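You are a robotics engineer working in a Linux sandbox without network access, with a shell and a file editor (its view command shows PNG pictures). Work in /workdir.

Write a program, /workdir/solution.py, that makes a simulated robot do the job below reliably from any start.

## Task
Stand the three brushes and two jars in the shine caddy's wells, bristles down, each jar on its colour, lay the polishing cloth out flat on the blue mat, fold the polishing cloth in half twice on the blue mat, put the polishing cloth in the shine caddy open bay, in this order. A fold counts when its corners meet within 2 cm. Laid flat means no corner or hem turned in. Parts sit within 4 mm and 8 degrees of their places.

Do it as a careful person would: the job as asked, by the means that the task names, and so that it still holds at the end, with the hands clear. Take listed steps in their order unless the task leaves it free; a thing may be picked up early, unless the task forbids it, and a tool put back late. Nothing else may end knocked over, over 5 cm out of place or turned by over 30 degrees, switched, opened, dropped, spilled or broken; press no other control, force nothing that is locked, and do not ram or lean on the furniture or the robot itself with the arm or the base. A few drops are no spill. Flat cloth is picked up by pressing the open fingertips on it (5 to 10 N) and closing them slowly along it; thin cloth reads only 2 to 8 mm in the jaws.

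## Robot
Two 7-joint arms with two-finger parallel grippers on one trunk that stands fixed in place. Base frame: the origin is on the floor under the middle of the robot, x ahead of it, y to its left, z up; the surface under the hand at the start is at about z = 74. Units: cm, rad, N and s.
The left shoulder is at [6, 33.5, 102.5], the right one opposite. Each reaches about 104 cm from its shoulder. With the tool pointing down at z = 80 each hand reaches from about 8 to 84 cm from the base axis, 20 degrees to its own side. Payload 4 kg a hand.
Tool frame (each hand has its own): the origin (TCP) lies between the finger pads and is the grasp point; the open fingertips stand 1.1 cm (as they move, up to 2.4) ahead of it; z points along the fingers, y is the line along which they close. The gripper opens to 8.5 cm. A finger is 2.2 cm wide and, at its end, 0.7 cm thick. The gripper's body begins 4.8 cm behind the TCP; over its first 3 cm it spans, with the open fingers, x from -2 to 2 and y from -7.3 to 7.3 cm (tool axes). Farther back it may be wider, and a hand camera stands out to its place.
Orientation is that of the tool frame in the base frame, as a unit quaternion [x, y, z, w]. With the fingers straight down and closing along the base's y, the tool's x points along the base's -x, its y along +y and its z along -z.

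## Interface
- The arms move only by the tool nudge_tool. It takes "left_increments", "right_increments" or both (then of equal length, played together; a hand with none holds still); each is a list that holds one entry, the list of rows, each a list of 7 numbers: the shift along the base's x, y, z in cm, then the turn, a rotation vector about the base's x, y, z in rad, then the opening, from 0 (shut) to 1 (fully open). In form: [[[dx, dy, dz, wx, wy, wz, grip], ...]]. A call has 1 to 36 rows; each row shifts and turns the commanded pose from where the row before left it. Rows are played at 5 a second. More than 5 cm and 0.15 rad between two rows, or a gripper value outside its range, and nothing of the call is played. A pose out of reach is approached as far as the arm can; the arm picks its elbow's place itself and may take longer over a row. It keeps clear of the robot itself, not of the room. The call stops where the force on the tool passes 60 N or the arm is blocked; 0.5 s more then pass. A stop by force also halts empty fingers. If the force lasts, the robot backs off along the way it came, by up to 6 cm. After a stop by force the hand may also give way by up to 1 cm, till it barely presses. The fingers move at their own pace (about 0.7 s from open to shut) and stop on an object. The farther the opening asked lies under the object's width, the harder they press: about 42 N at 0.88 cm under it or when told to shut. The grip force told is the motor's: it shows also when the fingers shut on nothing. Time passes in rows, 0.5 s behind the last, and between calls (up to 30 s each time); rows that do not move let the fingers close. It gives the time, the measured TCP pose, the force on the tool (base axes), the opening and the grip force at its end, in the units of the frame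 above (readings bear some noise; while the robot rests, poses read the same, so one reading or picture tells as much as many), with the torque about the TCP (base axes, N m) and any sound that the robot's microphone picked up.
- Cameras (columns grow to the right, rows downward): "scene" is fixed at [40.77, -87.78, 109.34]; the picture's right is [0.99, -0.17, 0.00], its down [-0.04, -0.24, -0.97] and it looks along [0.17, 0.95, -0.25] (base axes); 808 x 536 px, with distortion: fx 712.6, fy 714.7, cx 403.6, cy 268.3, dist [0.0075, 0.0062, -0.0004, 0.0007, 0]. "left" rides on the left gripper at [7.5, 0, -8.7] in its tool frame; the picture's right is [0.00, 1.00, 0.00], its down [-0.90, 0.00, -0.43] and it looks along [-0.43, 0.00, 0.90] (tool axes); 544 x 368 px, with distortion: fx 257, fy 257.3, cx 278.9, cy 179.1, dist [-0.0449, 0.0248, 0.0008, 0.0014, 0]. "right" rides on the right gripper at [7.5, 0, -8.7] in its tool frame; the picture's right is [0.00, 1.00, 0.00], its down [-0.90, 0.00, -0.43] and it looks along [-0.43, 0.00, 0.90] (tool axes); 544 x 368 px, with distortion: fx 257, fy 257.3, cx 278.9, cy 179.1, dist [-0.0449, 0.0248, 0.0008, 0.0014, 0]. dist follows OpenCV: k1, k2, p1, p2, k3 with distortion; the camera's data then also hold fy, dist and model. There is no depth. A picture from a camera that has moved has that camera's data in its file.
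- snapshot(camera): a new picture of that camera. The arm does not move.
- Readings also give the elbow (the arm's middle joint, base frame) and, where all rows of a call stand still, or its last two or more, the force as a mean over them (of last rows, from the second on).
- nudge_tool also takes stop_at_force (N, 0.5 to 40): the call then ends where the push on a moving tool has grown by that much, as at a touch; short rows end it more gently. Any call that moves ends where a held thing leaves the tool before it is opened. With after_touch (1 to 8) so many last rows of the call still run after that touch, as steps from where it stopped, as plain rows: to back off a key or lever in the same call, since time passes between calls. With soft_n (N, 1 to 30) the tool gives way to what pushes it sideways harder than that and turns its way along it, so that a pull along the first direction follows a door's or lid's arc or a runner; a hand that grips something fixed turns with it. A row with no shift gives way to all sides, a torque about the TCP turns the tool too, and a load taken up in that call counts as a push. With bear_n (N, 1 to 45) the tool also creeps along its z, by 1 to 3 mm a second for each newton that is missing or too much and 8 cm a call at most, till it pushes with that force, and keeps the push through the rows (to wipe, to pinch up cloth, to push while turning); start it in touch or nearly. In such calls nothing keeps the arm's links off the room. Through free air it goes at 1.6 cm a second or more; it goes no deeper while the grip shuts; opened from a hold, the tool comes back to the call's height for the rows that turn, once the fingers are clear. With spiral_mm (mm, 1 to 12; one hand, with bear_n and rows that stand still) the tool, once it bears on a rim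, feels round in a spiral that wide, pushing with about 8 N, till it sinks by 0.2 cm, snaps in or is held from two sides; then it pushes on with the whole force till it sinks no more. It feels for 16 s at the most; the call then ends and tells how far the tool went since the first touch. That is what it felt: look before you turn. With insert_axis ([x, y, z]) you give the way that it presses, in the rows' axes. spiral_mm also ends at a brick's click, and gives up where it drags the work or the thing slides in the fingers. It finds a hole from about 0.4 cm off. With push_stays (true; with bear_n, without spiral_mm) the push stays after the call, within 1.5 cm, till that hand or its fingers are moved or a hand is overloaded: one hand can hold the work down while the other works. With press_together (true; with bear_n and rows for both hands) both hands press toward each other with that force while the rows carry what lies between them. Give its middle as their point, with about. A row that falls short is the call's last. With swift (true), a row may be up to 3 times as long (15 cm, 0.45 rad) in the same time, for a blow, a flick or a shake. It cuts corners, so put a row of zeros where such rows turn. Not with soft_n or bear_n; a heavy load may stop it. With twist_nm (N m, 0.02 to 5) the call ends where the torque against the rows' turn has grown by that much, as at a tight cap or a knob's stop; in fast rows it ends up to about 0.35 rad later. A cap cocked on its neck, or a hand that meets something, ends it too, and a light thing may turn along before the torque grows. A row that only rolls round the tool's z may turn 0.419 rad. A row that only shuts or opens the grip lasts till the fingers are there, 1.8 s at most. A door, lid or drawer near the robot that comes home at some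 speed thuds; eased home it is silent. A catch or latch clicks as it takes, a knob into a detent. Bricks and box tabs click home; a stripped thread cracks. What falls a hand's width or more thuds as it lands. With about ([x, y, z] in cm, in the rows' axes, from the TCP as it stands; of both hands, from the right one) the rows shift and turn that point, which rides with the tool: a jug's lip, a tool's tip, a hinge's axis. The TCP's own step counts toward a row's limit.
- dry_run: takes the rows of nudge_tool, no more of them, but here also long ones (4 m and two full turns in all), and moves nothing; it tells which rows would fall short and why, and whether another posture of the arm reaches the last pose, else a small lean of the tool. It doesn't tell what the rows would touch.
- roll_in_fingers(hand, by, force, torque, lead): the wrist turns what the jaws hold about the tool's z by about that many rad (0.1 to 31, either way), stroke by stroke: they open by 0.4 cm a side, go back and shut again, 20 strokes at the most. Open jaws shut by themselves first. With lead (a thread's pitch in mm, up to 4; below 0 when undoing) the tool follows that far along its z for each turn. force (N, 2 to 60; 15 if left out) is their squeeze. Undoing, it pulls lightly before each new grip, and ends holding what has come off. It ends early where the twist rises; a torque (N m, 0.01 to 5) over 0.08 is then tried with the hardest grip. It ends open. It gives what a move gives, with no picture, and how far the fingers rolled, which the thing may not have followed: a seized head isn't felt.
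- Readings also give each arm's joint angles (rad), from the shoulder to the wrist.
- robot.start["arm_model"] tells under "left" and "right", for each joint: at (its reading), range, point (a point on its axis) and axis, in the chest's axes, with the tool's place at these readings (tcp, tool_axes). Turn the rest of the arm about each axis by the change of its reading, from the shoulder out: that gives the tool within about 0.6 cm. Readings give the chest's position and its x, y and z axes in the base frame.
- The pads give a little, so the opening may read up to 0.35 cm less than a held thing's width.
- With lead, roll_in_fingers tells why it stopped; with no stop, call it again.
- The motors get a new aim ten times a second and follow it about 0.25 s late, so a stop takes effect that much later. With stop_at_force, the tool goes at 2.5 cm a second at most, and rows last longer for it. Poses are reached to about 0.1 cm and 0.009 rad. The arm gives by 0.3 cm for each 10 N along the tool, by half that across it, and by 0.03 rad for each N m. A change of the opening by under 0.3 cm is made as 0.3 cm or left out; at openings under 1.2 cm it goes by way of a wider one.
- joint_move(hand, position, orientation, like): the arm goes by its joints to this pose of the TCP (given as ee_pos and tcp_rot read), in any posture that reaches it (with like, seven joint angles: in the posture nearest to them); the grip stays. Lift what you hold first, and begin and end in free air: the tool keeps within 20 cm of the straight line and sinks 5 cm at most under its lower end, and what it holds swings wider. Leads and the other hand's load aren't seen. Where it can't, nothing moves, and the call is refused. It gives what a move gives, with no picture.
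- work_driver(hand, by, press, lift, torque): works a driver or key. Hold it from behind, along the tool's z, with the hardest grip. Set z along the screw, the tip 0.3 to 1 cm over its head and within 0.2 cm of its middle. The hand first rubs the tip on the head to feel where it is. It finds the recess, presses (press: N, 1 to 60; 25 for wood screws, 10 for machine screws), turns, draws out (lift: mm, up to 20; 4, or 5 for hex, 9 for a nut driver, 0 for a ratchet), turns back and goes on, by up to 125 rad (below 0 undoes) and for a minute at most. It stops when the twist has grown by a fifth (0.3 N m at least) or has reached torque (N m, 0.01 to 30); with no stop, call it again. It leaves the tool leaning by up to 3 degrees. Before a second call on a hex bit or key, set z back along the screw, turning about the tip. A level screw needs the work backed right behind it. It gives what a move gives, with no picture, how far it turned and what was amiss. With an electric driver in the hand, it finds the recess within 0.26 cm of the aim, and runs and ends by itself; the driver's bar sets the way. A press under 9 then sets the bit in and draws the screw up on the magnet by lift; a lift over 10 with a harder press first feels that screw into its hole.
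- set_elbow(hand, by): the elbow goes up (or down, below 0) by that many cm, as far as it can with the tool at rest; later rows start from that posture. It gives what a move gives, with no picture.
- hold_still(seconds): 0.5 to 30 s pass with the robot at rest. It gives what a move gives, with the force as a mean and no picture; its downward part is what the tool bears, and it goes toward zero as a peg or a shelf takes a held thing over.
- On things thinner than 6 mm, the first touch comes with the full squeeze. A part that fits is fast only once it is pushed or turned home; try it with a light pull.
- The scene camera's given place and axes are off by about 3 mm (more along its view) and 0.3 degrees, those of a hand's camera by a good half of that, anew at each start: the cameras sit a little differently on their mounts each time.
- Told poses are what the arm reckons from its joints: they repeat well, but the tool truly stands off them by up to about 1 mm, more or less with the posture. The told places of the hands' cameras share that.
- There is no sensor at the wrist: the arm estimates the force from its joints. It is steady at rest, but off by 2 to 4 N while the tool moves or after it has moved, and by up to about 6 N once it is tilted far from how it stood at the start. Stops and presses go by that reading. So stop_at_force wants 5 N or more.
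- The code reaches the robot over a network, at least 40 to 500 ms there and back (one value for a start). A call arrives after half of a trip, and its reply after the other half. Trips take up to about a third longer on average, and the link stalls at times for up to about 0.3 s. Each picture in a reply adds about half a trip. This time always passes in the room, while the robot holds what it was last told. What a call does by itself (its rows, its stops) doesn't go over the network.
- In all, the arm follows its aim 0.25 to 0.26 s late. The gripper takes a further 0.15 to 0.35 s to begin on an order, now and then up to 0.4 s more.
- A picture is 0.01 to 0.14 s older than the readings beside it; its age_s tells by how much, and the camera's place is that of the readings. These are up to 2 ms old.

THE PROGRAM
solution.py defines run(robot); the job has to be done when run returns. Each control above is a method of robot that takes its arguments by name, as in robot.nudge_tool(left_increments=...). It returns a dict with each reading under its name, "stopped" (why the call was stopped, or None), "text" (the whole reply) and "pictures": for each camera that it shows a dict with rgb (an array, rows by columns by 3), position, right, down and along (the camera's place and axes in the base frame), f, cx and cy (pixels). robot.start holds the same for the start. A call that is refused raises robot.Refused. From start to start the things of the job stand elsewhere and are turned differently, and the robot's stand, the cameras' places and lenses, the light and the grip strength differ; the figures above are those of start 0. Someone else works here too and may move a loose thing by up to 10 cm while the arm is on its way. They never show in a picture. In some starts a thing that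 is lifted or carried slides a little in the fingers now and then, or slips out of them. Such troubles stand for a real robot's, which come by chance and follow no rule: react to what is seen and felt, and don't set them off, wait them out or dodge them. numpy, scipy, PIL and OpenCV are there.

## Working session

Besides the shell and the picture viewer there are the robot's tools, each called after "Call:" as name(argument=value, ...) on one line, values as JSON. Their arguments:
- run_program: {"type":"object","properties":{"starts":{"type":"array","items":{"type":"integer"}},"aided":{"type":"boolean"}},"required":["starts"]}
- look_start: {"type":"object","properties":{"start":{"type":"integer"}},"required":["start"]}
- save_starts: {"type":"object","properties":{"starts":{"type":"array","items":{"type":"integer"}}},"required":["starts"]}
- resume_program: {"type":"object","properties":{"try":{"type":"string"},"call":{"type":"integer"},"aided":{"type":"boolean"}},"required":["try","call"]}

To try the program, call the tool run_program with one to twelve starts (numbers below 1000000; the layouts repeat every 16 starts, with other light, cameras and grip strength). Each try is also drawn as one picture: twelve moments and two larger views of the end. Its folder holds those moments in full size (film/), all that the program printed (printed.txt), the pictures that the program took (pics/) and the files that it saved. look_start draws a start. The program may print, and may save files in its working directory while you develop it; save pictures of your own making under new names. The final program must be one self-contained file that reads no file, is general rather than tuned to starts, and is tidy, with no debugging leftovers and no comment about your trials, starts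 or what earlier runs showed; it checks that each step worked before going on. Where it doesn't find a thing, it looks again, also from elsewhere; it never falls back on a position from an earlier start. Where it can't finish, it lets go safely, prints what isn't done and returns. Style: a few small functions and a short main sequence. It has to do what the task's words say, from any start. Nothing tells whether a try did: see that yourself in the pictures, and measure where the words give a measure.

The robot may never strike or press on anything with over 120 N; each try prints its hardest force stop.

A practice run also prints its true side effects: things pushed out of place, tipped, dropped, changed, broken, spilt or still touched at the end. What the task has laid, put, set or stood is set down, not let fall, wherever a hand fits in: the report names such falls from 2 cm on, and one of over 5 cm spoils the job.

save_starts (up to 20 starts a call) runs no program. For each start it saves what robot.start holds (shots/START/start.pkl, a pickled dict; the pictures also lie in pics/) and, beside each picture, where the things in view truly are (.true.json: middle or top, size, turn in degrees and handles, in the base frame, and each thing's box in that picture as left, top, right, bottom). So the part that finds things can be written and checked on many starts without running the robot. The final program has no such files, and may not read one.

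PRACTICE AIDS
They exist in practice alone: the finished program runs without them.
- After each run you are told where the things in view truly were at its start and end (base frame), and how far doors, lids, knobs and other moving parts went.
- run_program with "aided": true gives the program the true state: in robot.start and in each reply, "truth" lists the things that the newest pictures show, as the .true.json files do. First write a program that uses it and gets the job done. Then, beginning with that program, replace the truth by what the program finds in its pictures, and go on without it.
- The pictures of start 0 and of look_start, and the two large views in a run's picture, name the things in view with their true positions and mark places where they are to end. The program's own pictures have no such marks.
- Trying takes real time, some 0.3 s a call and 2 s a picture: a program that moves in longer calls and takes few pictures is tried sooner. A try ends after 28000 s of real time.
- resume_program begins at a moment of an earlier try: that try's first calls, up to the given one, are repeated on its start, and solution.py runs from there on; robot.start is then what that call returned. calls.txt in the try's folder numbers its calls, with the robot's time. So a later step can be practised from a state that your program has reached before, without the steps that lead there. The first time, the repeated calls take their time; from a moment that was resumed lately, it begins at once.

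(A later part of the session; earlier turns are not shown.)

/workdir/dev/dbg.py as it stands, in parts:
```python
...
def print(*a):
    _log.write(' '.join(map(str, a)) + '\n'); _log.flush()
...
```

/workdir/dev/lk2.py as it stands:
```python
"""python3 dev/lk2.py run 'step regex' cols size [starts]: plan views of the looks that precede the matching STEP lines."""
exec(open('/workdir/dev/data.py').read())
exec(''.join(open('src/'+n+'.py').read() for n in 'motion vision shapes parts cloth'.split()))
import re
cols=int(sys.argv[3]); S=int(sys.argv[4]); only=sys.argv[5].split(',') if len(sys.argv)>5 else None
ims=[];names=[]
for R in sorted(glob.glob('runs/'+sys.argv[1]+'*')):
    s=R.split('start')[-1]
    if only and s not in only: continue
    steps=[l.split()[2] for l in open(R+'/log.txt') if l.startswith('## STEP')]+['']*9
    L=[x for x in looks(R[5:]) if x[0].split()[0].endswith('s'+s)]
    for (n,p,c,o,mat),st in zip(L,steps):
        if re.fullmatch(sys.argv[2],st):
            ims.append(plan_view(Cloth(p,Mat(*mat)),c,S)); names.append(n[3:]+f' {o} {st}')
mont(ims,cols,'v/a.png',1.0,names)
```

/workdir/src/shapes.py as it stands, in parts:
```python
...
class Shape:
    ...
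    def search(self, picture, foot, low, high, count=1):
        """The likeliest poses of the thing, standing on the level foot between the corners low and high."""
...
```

View /workdir/v/a.png

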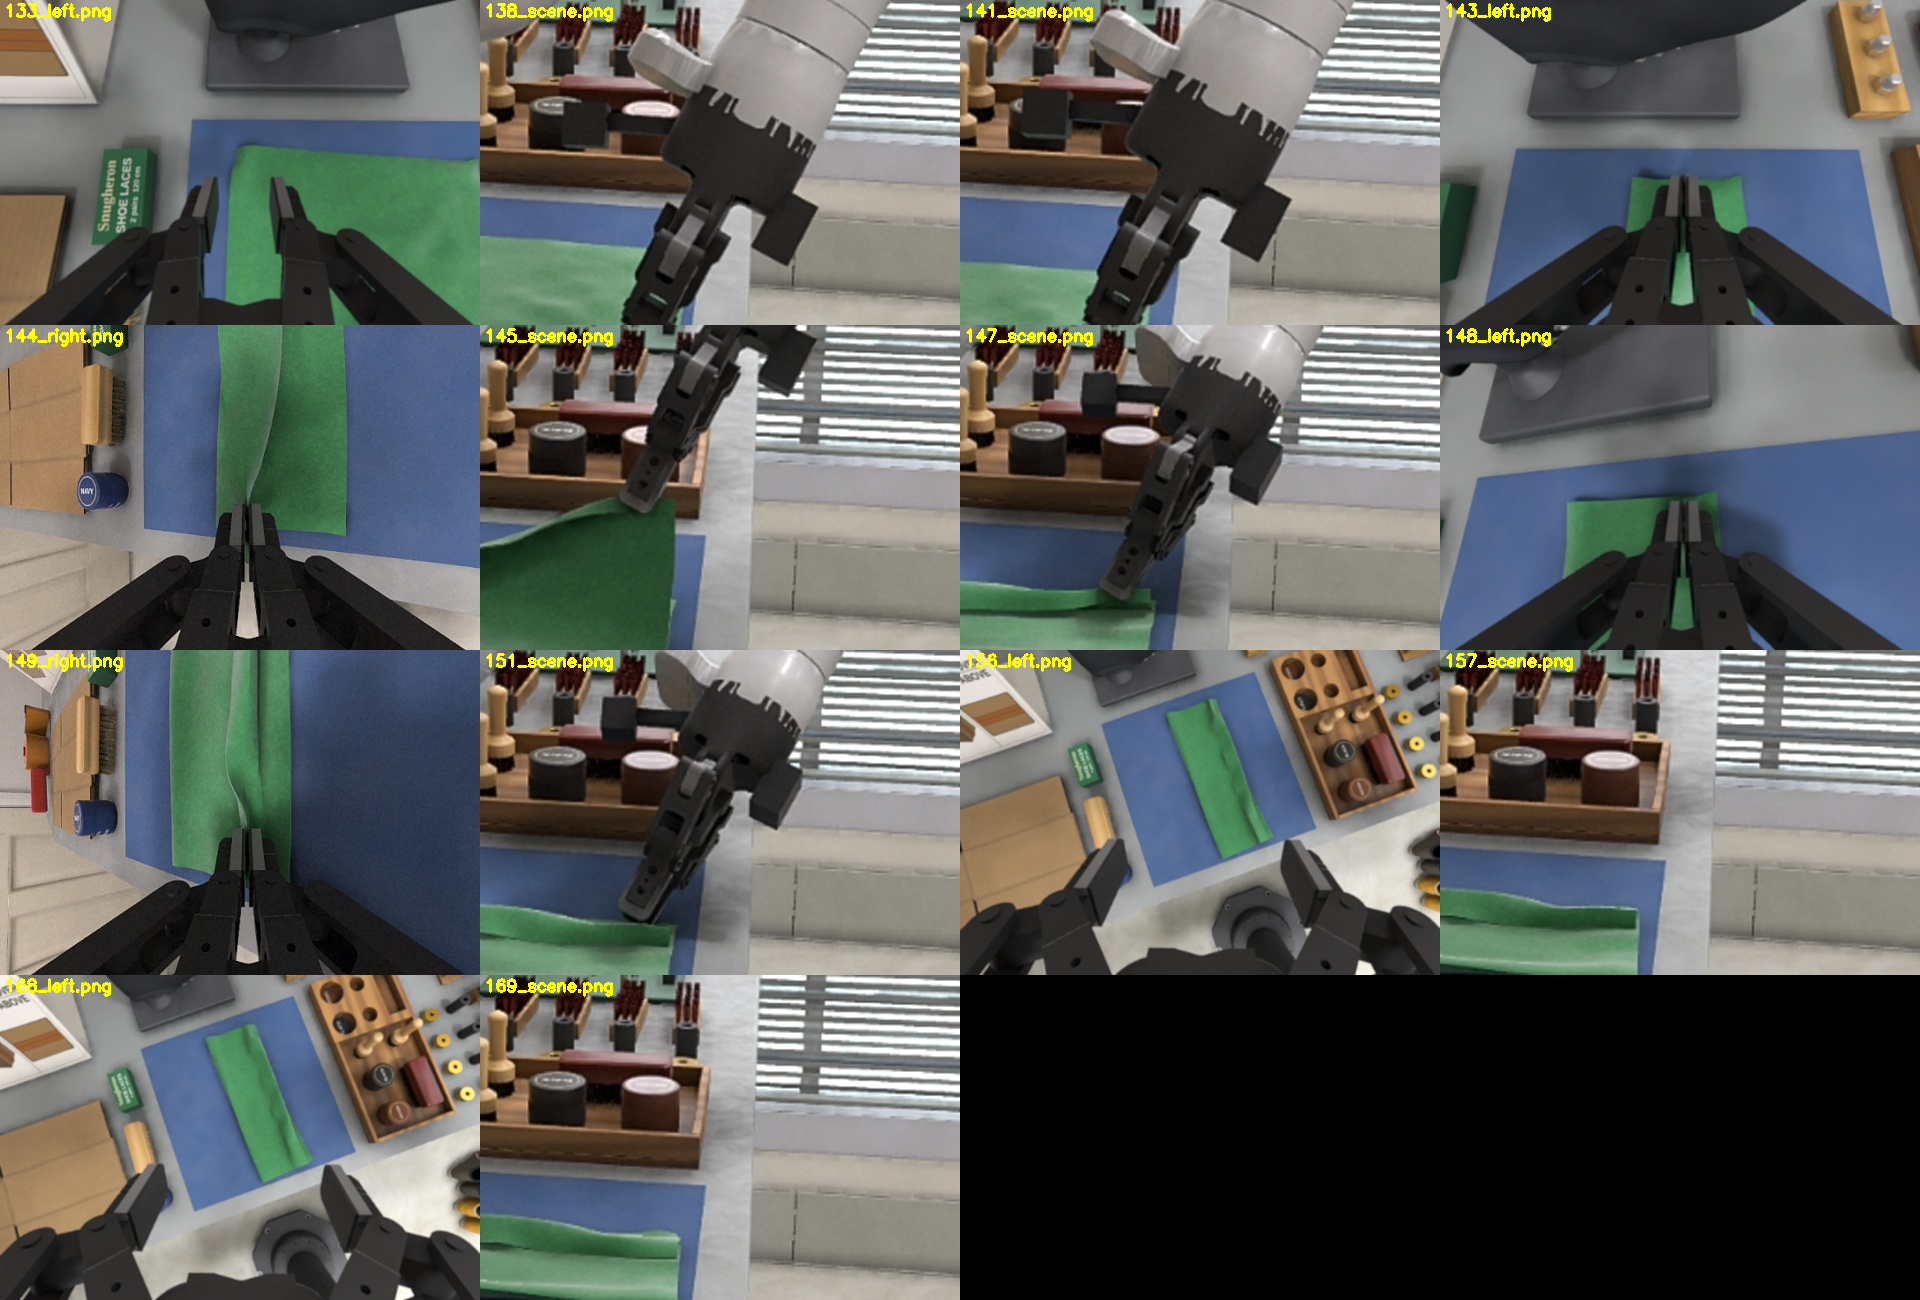

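```bash
cd /workdir && cat > dev/an1.py <<'E'
import sys,glob,re,ast,numpy as np
np.set_printoptions(precision=1,suppress=True,linewidth=200)
for R in sorted(glob.glob('runs/'+sys.argv[1]+'*')):
    L=open(R+'/log.txt').read().split('\n')
    k=[i for i,l in enumerate(L) if l.startswith('## STEP flat')]
    if not k: continue
    k=k[0]
    C=lambda l:np.array(ast.literal_eval(re.search(r'\[\[.*\]\]',l).group(0)))
    flat=C([l for l in L[:k] if l.startswith('## look')][-1])
    o=np.argsort(np.degrees(np.arctan2(*(flat[:,:2]-flat[:,:2].mean(0)).T[::-1]))%360)
    fl,nl,nr,fr=flat[o]
    P={}
    for i in range(k,len(L)):
        if L[i].startswith('## w') and len(P)<2:
            j=i-1
            while 'p=' not in L[j]: j-=1
            P[L[i][5]]=np.array(ast.literal_eval(re.search(r'p=(\[.*?\])',L[j]).group(1)))
    g=lambda n:C([l for l in L[k:] if l.startswith('## meet '+n)][0])[o]
    f1=g('f1'); h=g('hang1')
    u=(fl+fr-nl-nr)[:2]; u/=np.linalg.norm(u); v=np.array([-u[1],u[0]])
    off=lambda p,a,b:(p[:2]-(a+b)[:2]/2)@v
    print(R[5:].ljust(12),'shear far/near %.1f %.1f'%((fl-fr)[:2]@u,(nl-nr)[:2]@u),'z',flat[o,2]-74.1,'pinch off far/near %.2f %.2f'%(off(P['l'],fl,fr),off(P['r'],nl,nr)),
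      '| hang L-R far',h[0]-h[3],'near',h[1]-h[2],'| f1 L-R far',f1[0]-f1[3],'near',f1[1]-f1[2],'z',f1[:,2]-74.1)
E
python3 dev/an1.py 061
```

```text
061_start0   shear far/near -0.3 -0.3 z [0.1 0.5 1.  0.3] pinch off far/near 0.43 0.07 | hang L-R far [-0.5  2.8  0.1] near [-0.5  1.7  0.4] | f1 L-R far [-0.7  0.2 -0.1] near [-0.1  0.1  1.2] z [0.3 1.3 0.1 0.4]
061_start11  shear far/near 0.5 0.6 z [0.1 0.1 0.1 0.4] pinch off far/near 0.32 0.30 | hang L-R far [0.  0.2 0.3] near [-0.2  1.2  0.4] | f1 L-R far [-0.1  0.1  0.2] near [0.2 0.2 0. ] z [0.3 0.4 0.4 0.1]
061_start12  shear far/near 1.2 0.5 z [0.1 0.6 0.1 1.3] pinch off far/near -0.43 0.30 | hang L-R far [0.4 1.3 0.4] near [-0.1  1.4  3. ] | f1 L-R far [ 0.  -0.6  1.1] near [-0.2 -2.3  0. ] z [1.2 0.9 0.9 0.1]
061_start13  shear far/near 0.7 0.5 z [0.1 0.1 0.4 0.4] pinch off far/near 0.39 0.31 | hang L-R far [ 0.2 -0.4  1.2] near [1.1 0.7 0.2] | f1 L-R far [ 0.6 -0.3 -0.5] near [0.8 0.2 0.6] z [0.1 0.7 0.1 0.6]
061_start2   shear far/near 0.4 -2.2 z [0.4 0.1 0.1 0.1] pinch off far/near 0.02 0.16 | hang L-R far [ 0.1  0.3 -0.3] near [-0.4 -0.2  0.3] | f1 L-R far [-0.1  1.1  0.9] near [0.1 0.  0.4] z [2.5 1.4 1.  1.6]
061_start3   shear far/near 0.6 -0.1 z [0.9 0.4 0.7 1.1] pinch off far/near 1.06 0.84 | hang L-R far [0.  5.5 2.6] near [0.  1.9 2.8] | f1 L-R far [-0.5 -2.1  0.6] near [ 0.1 -2.3  0.2] z [1.2 0.7 0.5 0.6]
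061_start4   shear far/near -0.9 -1.9 z [0.1 0.1 0.9 0.7] pinch off far/near 0.55 0.10 | hang L-R far [-1.5  0.6  0.6] near [-2.1  2.   0.7] | f1 L-R far [-1.4 -0.2  0.2] near [-1.5 -0.7  0.7] z [0.3 0.8 0.1 0.1]
061_start5   shear far/near 2.3 1.2 z [0.7 1.  0.5 1. ] pinch off far/near -0.54 0.70 | hang L-R far [ 1.3  2.  -1.8] near [0.5 3.4 1.5] | f1 L-R far [1.3 1.6 1.7] near [ 0.5 -0.8  1.5] z [1.8 1.6 0.1 0.1]
061_start6   shear far/near 0.6 1.3 z [0.6 0.1 0.9 0.8] pinch off far/near -0.00 0.28 | hang L-R far [ 0.2  1.5 -0.1] near [1.1 0.9 0.8] | f1 L-R far [0.4 0.4 0.4] near [ 1.1 -0.3  0.3] z [1.3 0.4 0.1 0.9]
061_start7   shear far/near 0.7 0.1 z [0.1 0.6 1.  1.4] pinch off far/near -0.33 0.37 | hang L-R far [-1.   3.2 -0.7] near [-1.1  2.   2. ] | f1 L-R far [-1.1  0.9  1.5] near [-1.  -2.4  0.8] z [1.7 1.  0.2 0.2]
061_start8   shear far/near 2.2 0.6 z [0.1 0.1 0.1 0.1] pinch off far/near 0.03 0.43 | hang L-R far [ 1.6 -0.6  2.1] near [ 1.8 -0.1  0.7] | f1 L-R far [ 2.  -1.5 -0.8] near [ 1.3  0.1 -0.2] z [0.3 0.3 0.5 1.1]
```

```bash
cd /workdir && cat > dev/an2.py <<'E'
import sys,glob,re,ast,numpy as np
np.set_printoptions(precision=1,suppress=True,linewidth=200)
for R in sorted(glob.glob('runs/'+sys.argv[1]+'*')):
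    out=[]
    for l in open(R+'/log.txt'):
        if l.startswith('## STEP'): out.append(l.split()[2])
        if l.startswith('## STEP flat'): break
        m=re.match(r'## (look|diagonal \S+|hanging \S+|edge \S+|trailed \S+) .*(\[\[.*\]\]) open (\S+)',l)
        if m:
            c=np.array(ast.literal_eval(m.group(2))); d=np.linalg.norm(c[0]-c[2]),np.linalg.norm(c[1]-c[3])
            if m.group(1)=='look':
                if float(m.group(3))>0.9: out.append('%.2f:%+.1f'%(float(m.group(3)),d[0]-d[1]))
            elif m.group(1)[0] in 'dt': out.append('%s(%.0f,%.0f)'%(m.group(1)[0]+m.group(1).split()[1],*d))
    print(R[5:],*out)
E
python3 dev/an2.py 061; python3 dev/lk2.py 061 'flat' 6 300
```

```text
061_start0 None t31.0(6,30) d38.0(7,40) left near 0.98:+0.8 pat 0.99:+0.5 flat
061_start11 None t35.4(14,35) d39.8(9,41) 0.97:-0.2 pat 0.98:-0.9 flat
061_start12 None t33.1(32,11) d37.6(41,8) left 0.94:+1.2 pat 0.95:+2.1 near 0.93:+2.7 pat 0.94:+2.1 right 0.96:+1.7 pat 0.96:+1.3 flat
061_start13 None t24.0(23,11) d24.6(26,17) t24.2(24,17) d27.6(30,26) t30.7(30,12) d39.1(42,7) right 0.97:+1.3 pat 0.97:+1.5 near 0.96:+1.9 pat 0.98:+0.9 flat
061_start2 None t23.7(24,8) d34.5(38,12) t28.5(28,11) d37.9(41,13) right 0.95:+1.9 pat 0.96:+1.5 near 0.97:+0.5 pat 0.98:-1.4 flat
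061_start3 None t32.2(8,32) d37.9(8,40) left 0.97:-0.1 pat 0.98:-0.5 flat
061_start4 None t22.6(13,21) d26.3(29,34) t29.0(27,20) d35.3(36,8) left 0.96:+3.0 pat 0.96:+3.0 left 0.97:+2.1 pat 0.97:+2.2 flat
061_start5 None t23.1(22,9) d38.0(41,13) near 0.96:+1.0 pat 0.96:+0.4 right 0.97:+0.8 pat 0.98:+0.8 left 0.97:+1.9 pat 0.98:+2.7 near 0.98:+4.1 pat 0.99:+2.8 flat
061_start6 None t31.5(10,31) d36.7(8,41) left 0.95:+0.8 pat 0.97:+1.2 left 0.97:+2.1 pat 0.98:+1.3 near 0.98:+1.6 pat 1.00:+1.5 flat
061_start7 None t22.2(21,13) d20.7(32,30) t36.3(6,35) d40.0(9,43) left 0.93:-0.3 pat 0.94:-0.3 left 0.99:-0.2 pat 0.98:-0.2 near 0.95:+0.0 pat 0.97:+0.1 left 0.95:-0.3 pat 0.97:-0.7 flat
061_start8 None t29.9(28,14) d31.2(38,24) t26.8(21,21) d30.0(35,22) t29.7(29,13) d37.8(40,12) right 0.91:+2.1 near 0.97:+3.3 pat 0.97:+3.3 right 0.97:+2.0 pat 0.98:+2.2 flat
061_start9 None t28.6(16,28) d26.6(39,38) t37.6(37,20) d40.3(43,8) right 0.92:-3.5 pat 0.92:-3.7 left 0.98:+1.6 pat 0.98:+1.1 left
```

View /workdir/v/a.png

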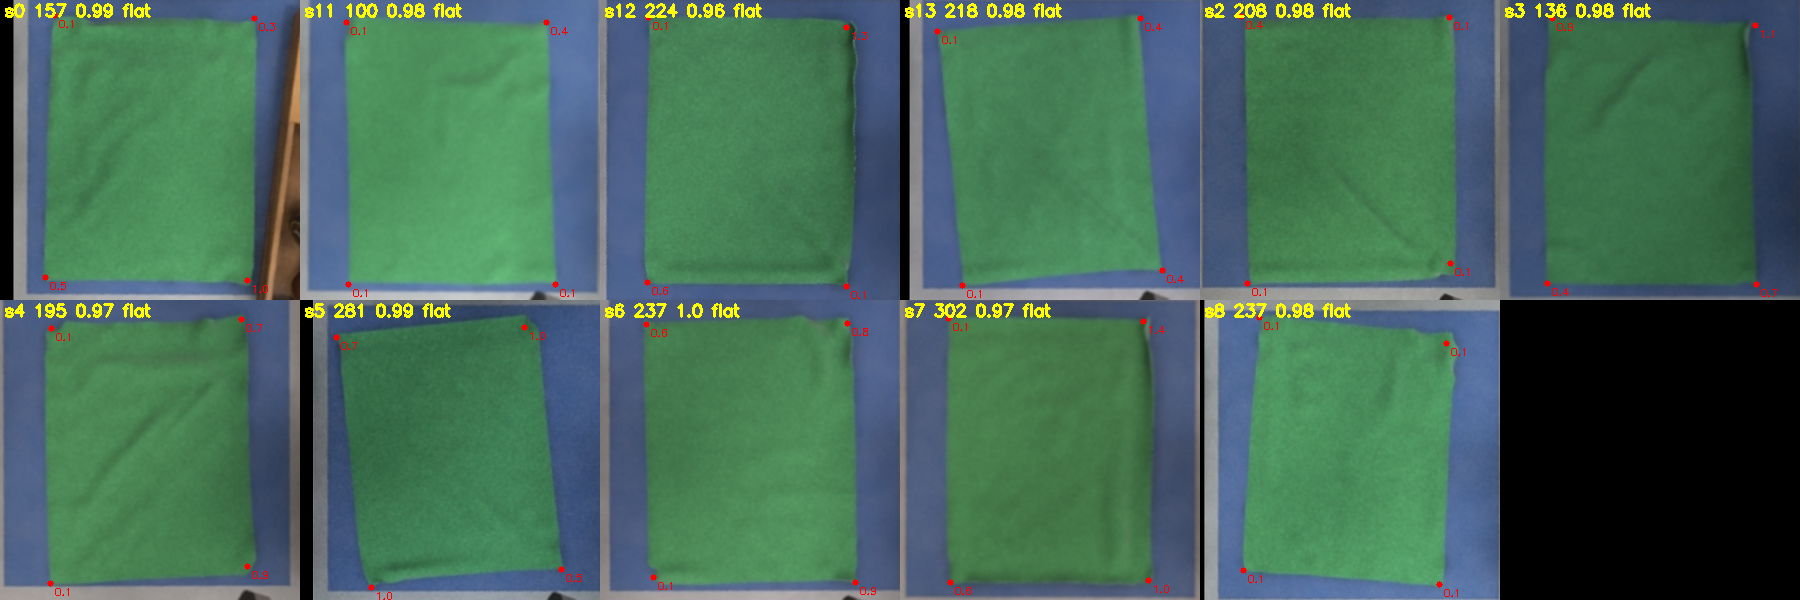

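```bash
cd /workdir && sed -n 35,72p dev/fold_v1.py; cat dev/e23.py | cut -c1-200 | head -50; tail -12 runs/061_start9/log.txt | cut -c1-330
```

```text
def end_turns(tilt):
    """The left hand at the near end of a line on the cloth, the right hand at its far end."""
    return {"left": aim(0, 47, tilt), "right": aim(0, 25, tilt)}


def near_hem(arms, mat, spot, floor=0.0):
    """The point of the cloth's near outline beside the spot, seen from close by."""
    turn = end_turns(0)["left"]
    reach(arms, {"left": (tcp_over(spot, turn, 6) + [-4, 0, 4], turn, 7)})
    rim = Cloth(arms.look("left"), mat).rims
    rim = rim[(np.abs(rim[:, 1] - spot[1]) < 1.2) & (np.abs(rim[:, 0] - spot[0]) < 3)]
    if not len(rim):
        raise Failed("the cloth's hem is not where it was")
    return np.array([np.median(rim[:, 0]), spot[1]])


def bare_lower_layer(arms, hem):
    """Pushes the upper layer back from the hem, so that a pinch there catches the lower one as well."""
    touch(arms, "left", hem + [1.6, 0], end_turns(0)["left"], 3.2)
    place = arms.place["left"]
    reach(arms, {"left": (place + [2, 0, 0],)}, step=0.4, rest=1)
    reach(arms, {"left": (place + [2, 0, 2],)})


def take_line(arms, mat, near, far, gap):
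    """Pinches the doubled cloth at its near hems and its far crease; the pose of both hands by y, height and tilt."""
    turns = end_turns(0)
    if not pinch(arms, "left", near, turns["left"], gap, 0.2):
        raise Failed("the hems could not be pinched")
    over = tcp_over(far, turns["right"], gap)
    reach(arms, {"right": (over + [0, -12, 12], turns["right"], gap)}, {"right": (over + 5 * UP,)})
    if not any(pinch(arms, "right", far, turns["right"], gap, press) for press in (0.25, 0.4)):
        raise Failed("the crease could not be pinched")
    held = {hand: fingertips(arms, hand) for hand in HANDS}
    return lambda y, height, tilt, ahead=0: {hand: tips_at(at([held[hand][0] + ahead, y], held[hand][2] + height - 0.6), end_turns(tilt)[hand]) for hand in HANDS}


def let_go_of_line(arms):
def stroke(arms, hand, start, end, clear, turn, gap=0.5):
    touch(arms, hand, start, turn, gap, 2.0)
    p = arms.place[hand] + clear * UP
    q = p + at(end - start, 0)
    reach(arms, {hand: (p,)}, {hand: ((p + q) / 2,)}, step=0.7)
    print('## f', arms.force(hand), arms.force(OTHER[hand]))
    reach(arms, {hand: (q,)}, {hand: (q + 3 * UP,)}, step=0.7)
def hold(arms, hand, spot, turn, gap=4):
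    reach(arms, {hand: (tcp_over(spot, turn, gap) + 6 * UP, turn, gap)})
    touch(arms, hand, spot, turn, gap, 1.0)
    arms.move({hand: ()}, rest=4, bear_n=14, push_stays=True, insert_axis=[0, 0, -1])
    print('## hold', arms.force(hand))
def see(arms, mat, name):
    cloth = look_at_cloth(arms, mat); mark(arms, 'look'); print('## STEP', name); lies_flat(cloth, mat)
    return cloth
def run(robot):
    arms = resume(robot)
    mat = Mat([70.9, 2.7], 20.6)
    print('## mat', mat.middle, mat.left)
    cloth = see(arms, mat, 'start')
    fl, nl, nr, fr = cloth.frame()
    mid = (fl + nl + nr + fr) / 4
    for hand, corner, far, clear in (('right', nr, nl, -0.05), ('left', nl, nr, 0.1)):
        o = OTHER[hand]
        reach(arms, {hand: park(hand, mat)})
        arms.raise_elbows()
        hold(arms, o, mid, aim(-80 * SIDE[o], 42))
        for s in (0.0, 0.2, 0.42):
            p = corner + s * (far - corner); way = unit(p - mid)
            turn = aim(bearing(-way), 25)
            if s == 0: reach(arms, {hand: (tcp_over(p, turn, 1) + 6 * UP, turn, 0.5)})
            stroke(arms, hand, p - (5.5 if s == 0 else 4) * way, p + 2 * way, clear, turn)
        reach(arms, {hand: park(hand, mat)})
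        reach(arms, {o: (arms.place[o] + 8 * UP,)})
        cloth = see(arms, mat, f'skim{clear}')
[192] snap scene
## took side 28.0 {'l': (3, 1.6), 'r': (2, 2.0)} [[84.4, -5.9, 74.4], [53.0, -4.3, 75.4], [53.1, 17.1, 78.4], [84.2, 18.1, 76.2]] open 0.92 top 79.1 edges [31.5 21.6 31.2 24.1]
[193] t=400.9/910 l p=[83.4, 10.75, 103.89] a=[0, 42, 0] f=[0.2, -0.5, -1.6] gap=0.15 e=[31, 9, 126] q=[0.8, 1.0, 1.2, 1.0, -0.9, 0.9, 0.1] r p=[56.02, 9.27, 103.7] a=[-1, 25, 40] f=[-1.4, -0.1, 0.2] gap=0.19 e=[30, -35, 137] q=[-0.1, 0.6, -1.0, 1.7, 0.9, 0.4, -1.5]
[194] t=402.0/912 l p=[83.75, 10.77, 103.85] a=[0, 42, 0] f=[0.1, -0.4, -0.3] gap=0.15 e=[32, 9, 126] q=[0.8, 1.0, 1.2, 1.0, -0.9, 0.9, 0.1] r p=[55.64, 9.24, 103.78] a=[0, 25, 40] f=[-0.7, 1.2, -0.8] gap=0.19 e=[30, -35, 137] q=[-0.0, 0.6, -1.0, 1.7, 0.9, 0.4, -1.5]
[195] t=404.1/916 l p=[83.58, 17.75, 104.92] a=[0, 42, 0] f=[0.3, -0.1, -0.9] gap=0.15 e=[32, 12, 128] q=[0.7, 0.9, 1.1, 1.1, -0.9, 0.9, 0.3] r p=[55.57, 16.29, 104.66] a=[-1, 25, 40] f=[-0.8, 0.9, 0.3] gap=0.19 e=[31, -29, 136] q=[0.2, 0.7, -0.9, 1.5, 0.9, 0.5, -1.6]
[196] t=406.6/921 l p=[83.65, 20.82, 102.93] a=[0, 42, 0] f=[-0.7, 2.3, -0.3] gap=0.15 e=[32, 13, 128] q=[0.7, 0.9, 1.1, 1.1, -1.0, 0.8, 0.4] r p=[55.57, 19.39, 102.7] a=[-1, 25, 40] f=[-0.4, -0.7, 0.0] gap=0.19 e=[32, -26, 135] q=[0.3, 0.7, -0.8, 1.5, 0.9, 0.5, -1.6]
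[197] snap scene
## hanging 28.7 {'l': (3, 1.6), 'r': (2, 1.9)} [[85.8, 18.8, 76.5], [54.7, 19.9, 77.9], [54.5, 20.9, 101.0], [86.3, 20.8, 102.0]] open 0.1 top 102.0 edges [31.2 23.1 31.8 25.6]
[198] t=413.2/940 l p=[83.59, -5.76, 77.0] a=[0, 42, 0] f=[1.6, 0.9, -0.6] gap=0.15 e=[33, 1, 106] q=[0.9, 1.5, 1.2, 0.7, -1.0, 0.7, -0.3] r p=[55.51, -6.56, 77.26] a=[0, 25, 20] f=[0.5, -0.3, -0.2] gap=0.19 e=[30, -16, 133] q=[0.6, 0.8, 0.3, 2.0, 1.0, -0.3, -1.6]
[199] t=414.9/943 l p=[83.59, -5.77, 77.04] a=[0, 42, 0] f=[1.8, 0.9, -0.6] gap=2.55 e=[33, 1, 106] q=[0.9, 1.5, 1.2, 0.8, -1.0, 0.7, -0.3] r p=[55.53, -6.55, 77.25] a=[0, 25, 20] f=[-0.4, -0.2, 0.7] gap=2.58 e=[30, -16, 132] q=[0.6, 0.8, 0.3, 2.0, 1.0, -0.3, -1.6]
[200] t=417.8/946 l p=[77.91, -0.75, 91.05] a=[0, 42, 0] f=[0.8, 0.4, -0.2] gap=2.55 e=[26, 0, 119] q=[1.0, 1.1, 1.2, 1.2, -1.0, 0.7, -0.0] r p=[50.83, -12.81, 91.67] a=[0, 25, 20] f=[-1.0, 1.2, -1.5] gap=2.58 e=[18, -26, 142] q=[0.6, 0.3, 0.3, 2.1, 2.1, -0.3, -2.6]
## untwist right [0.555, 0.33, 0.293, 2.133, 2.101, -0.307, -2.581]
```

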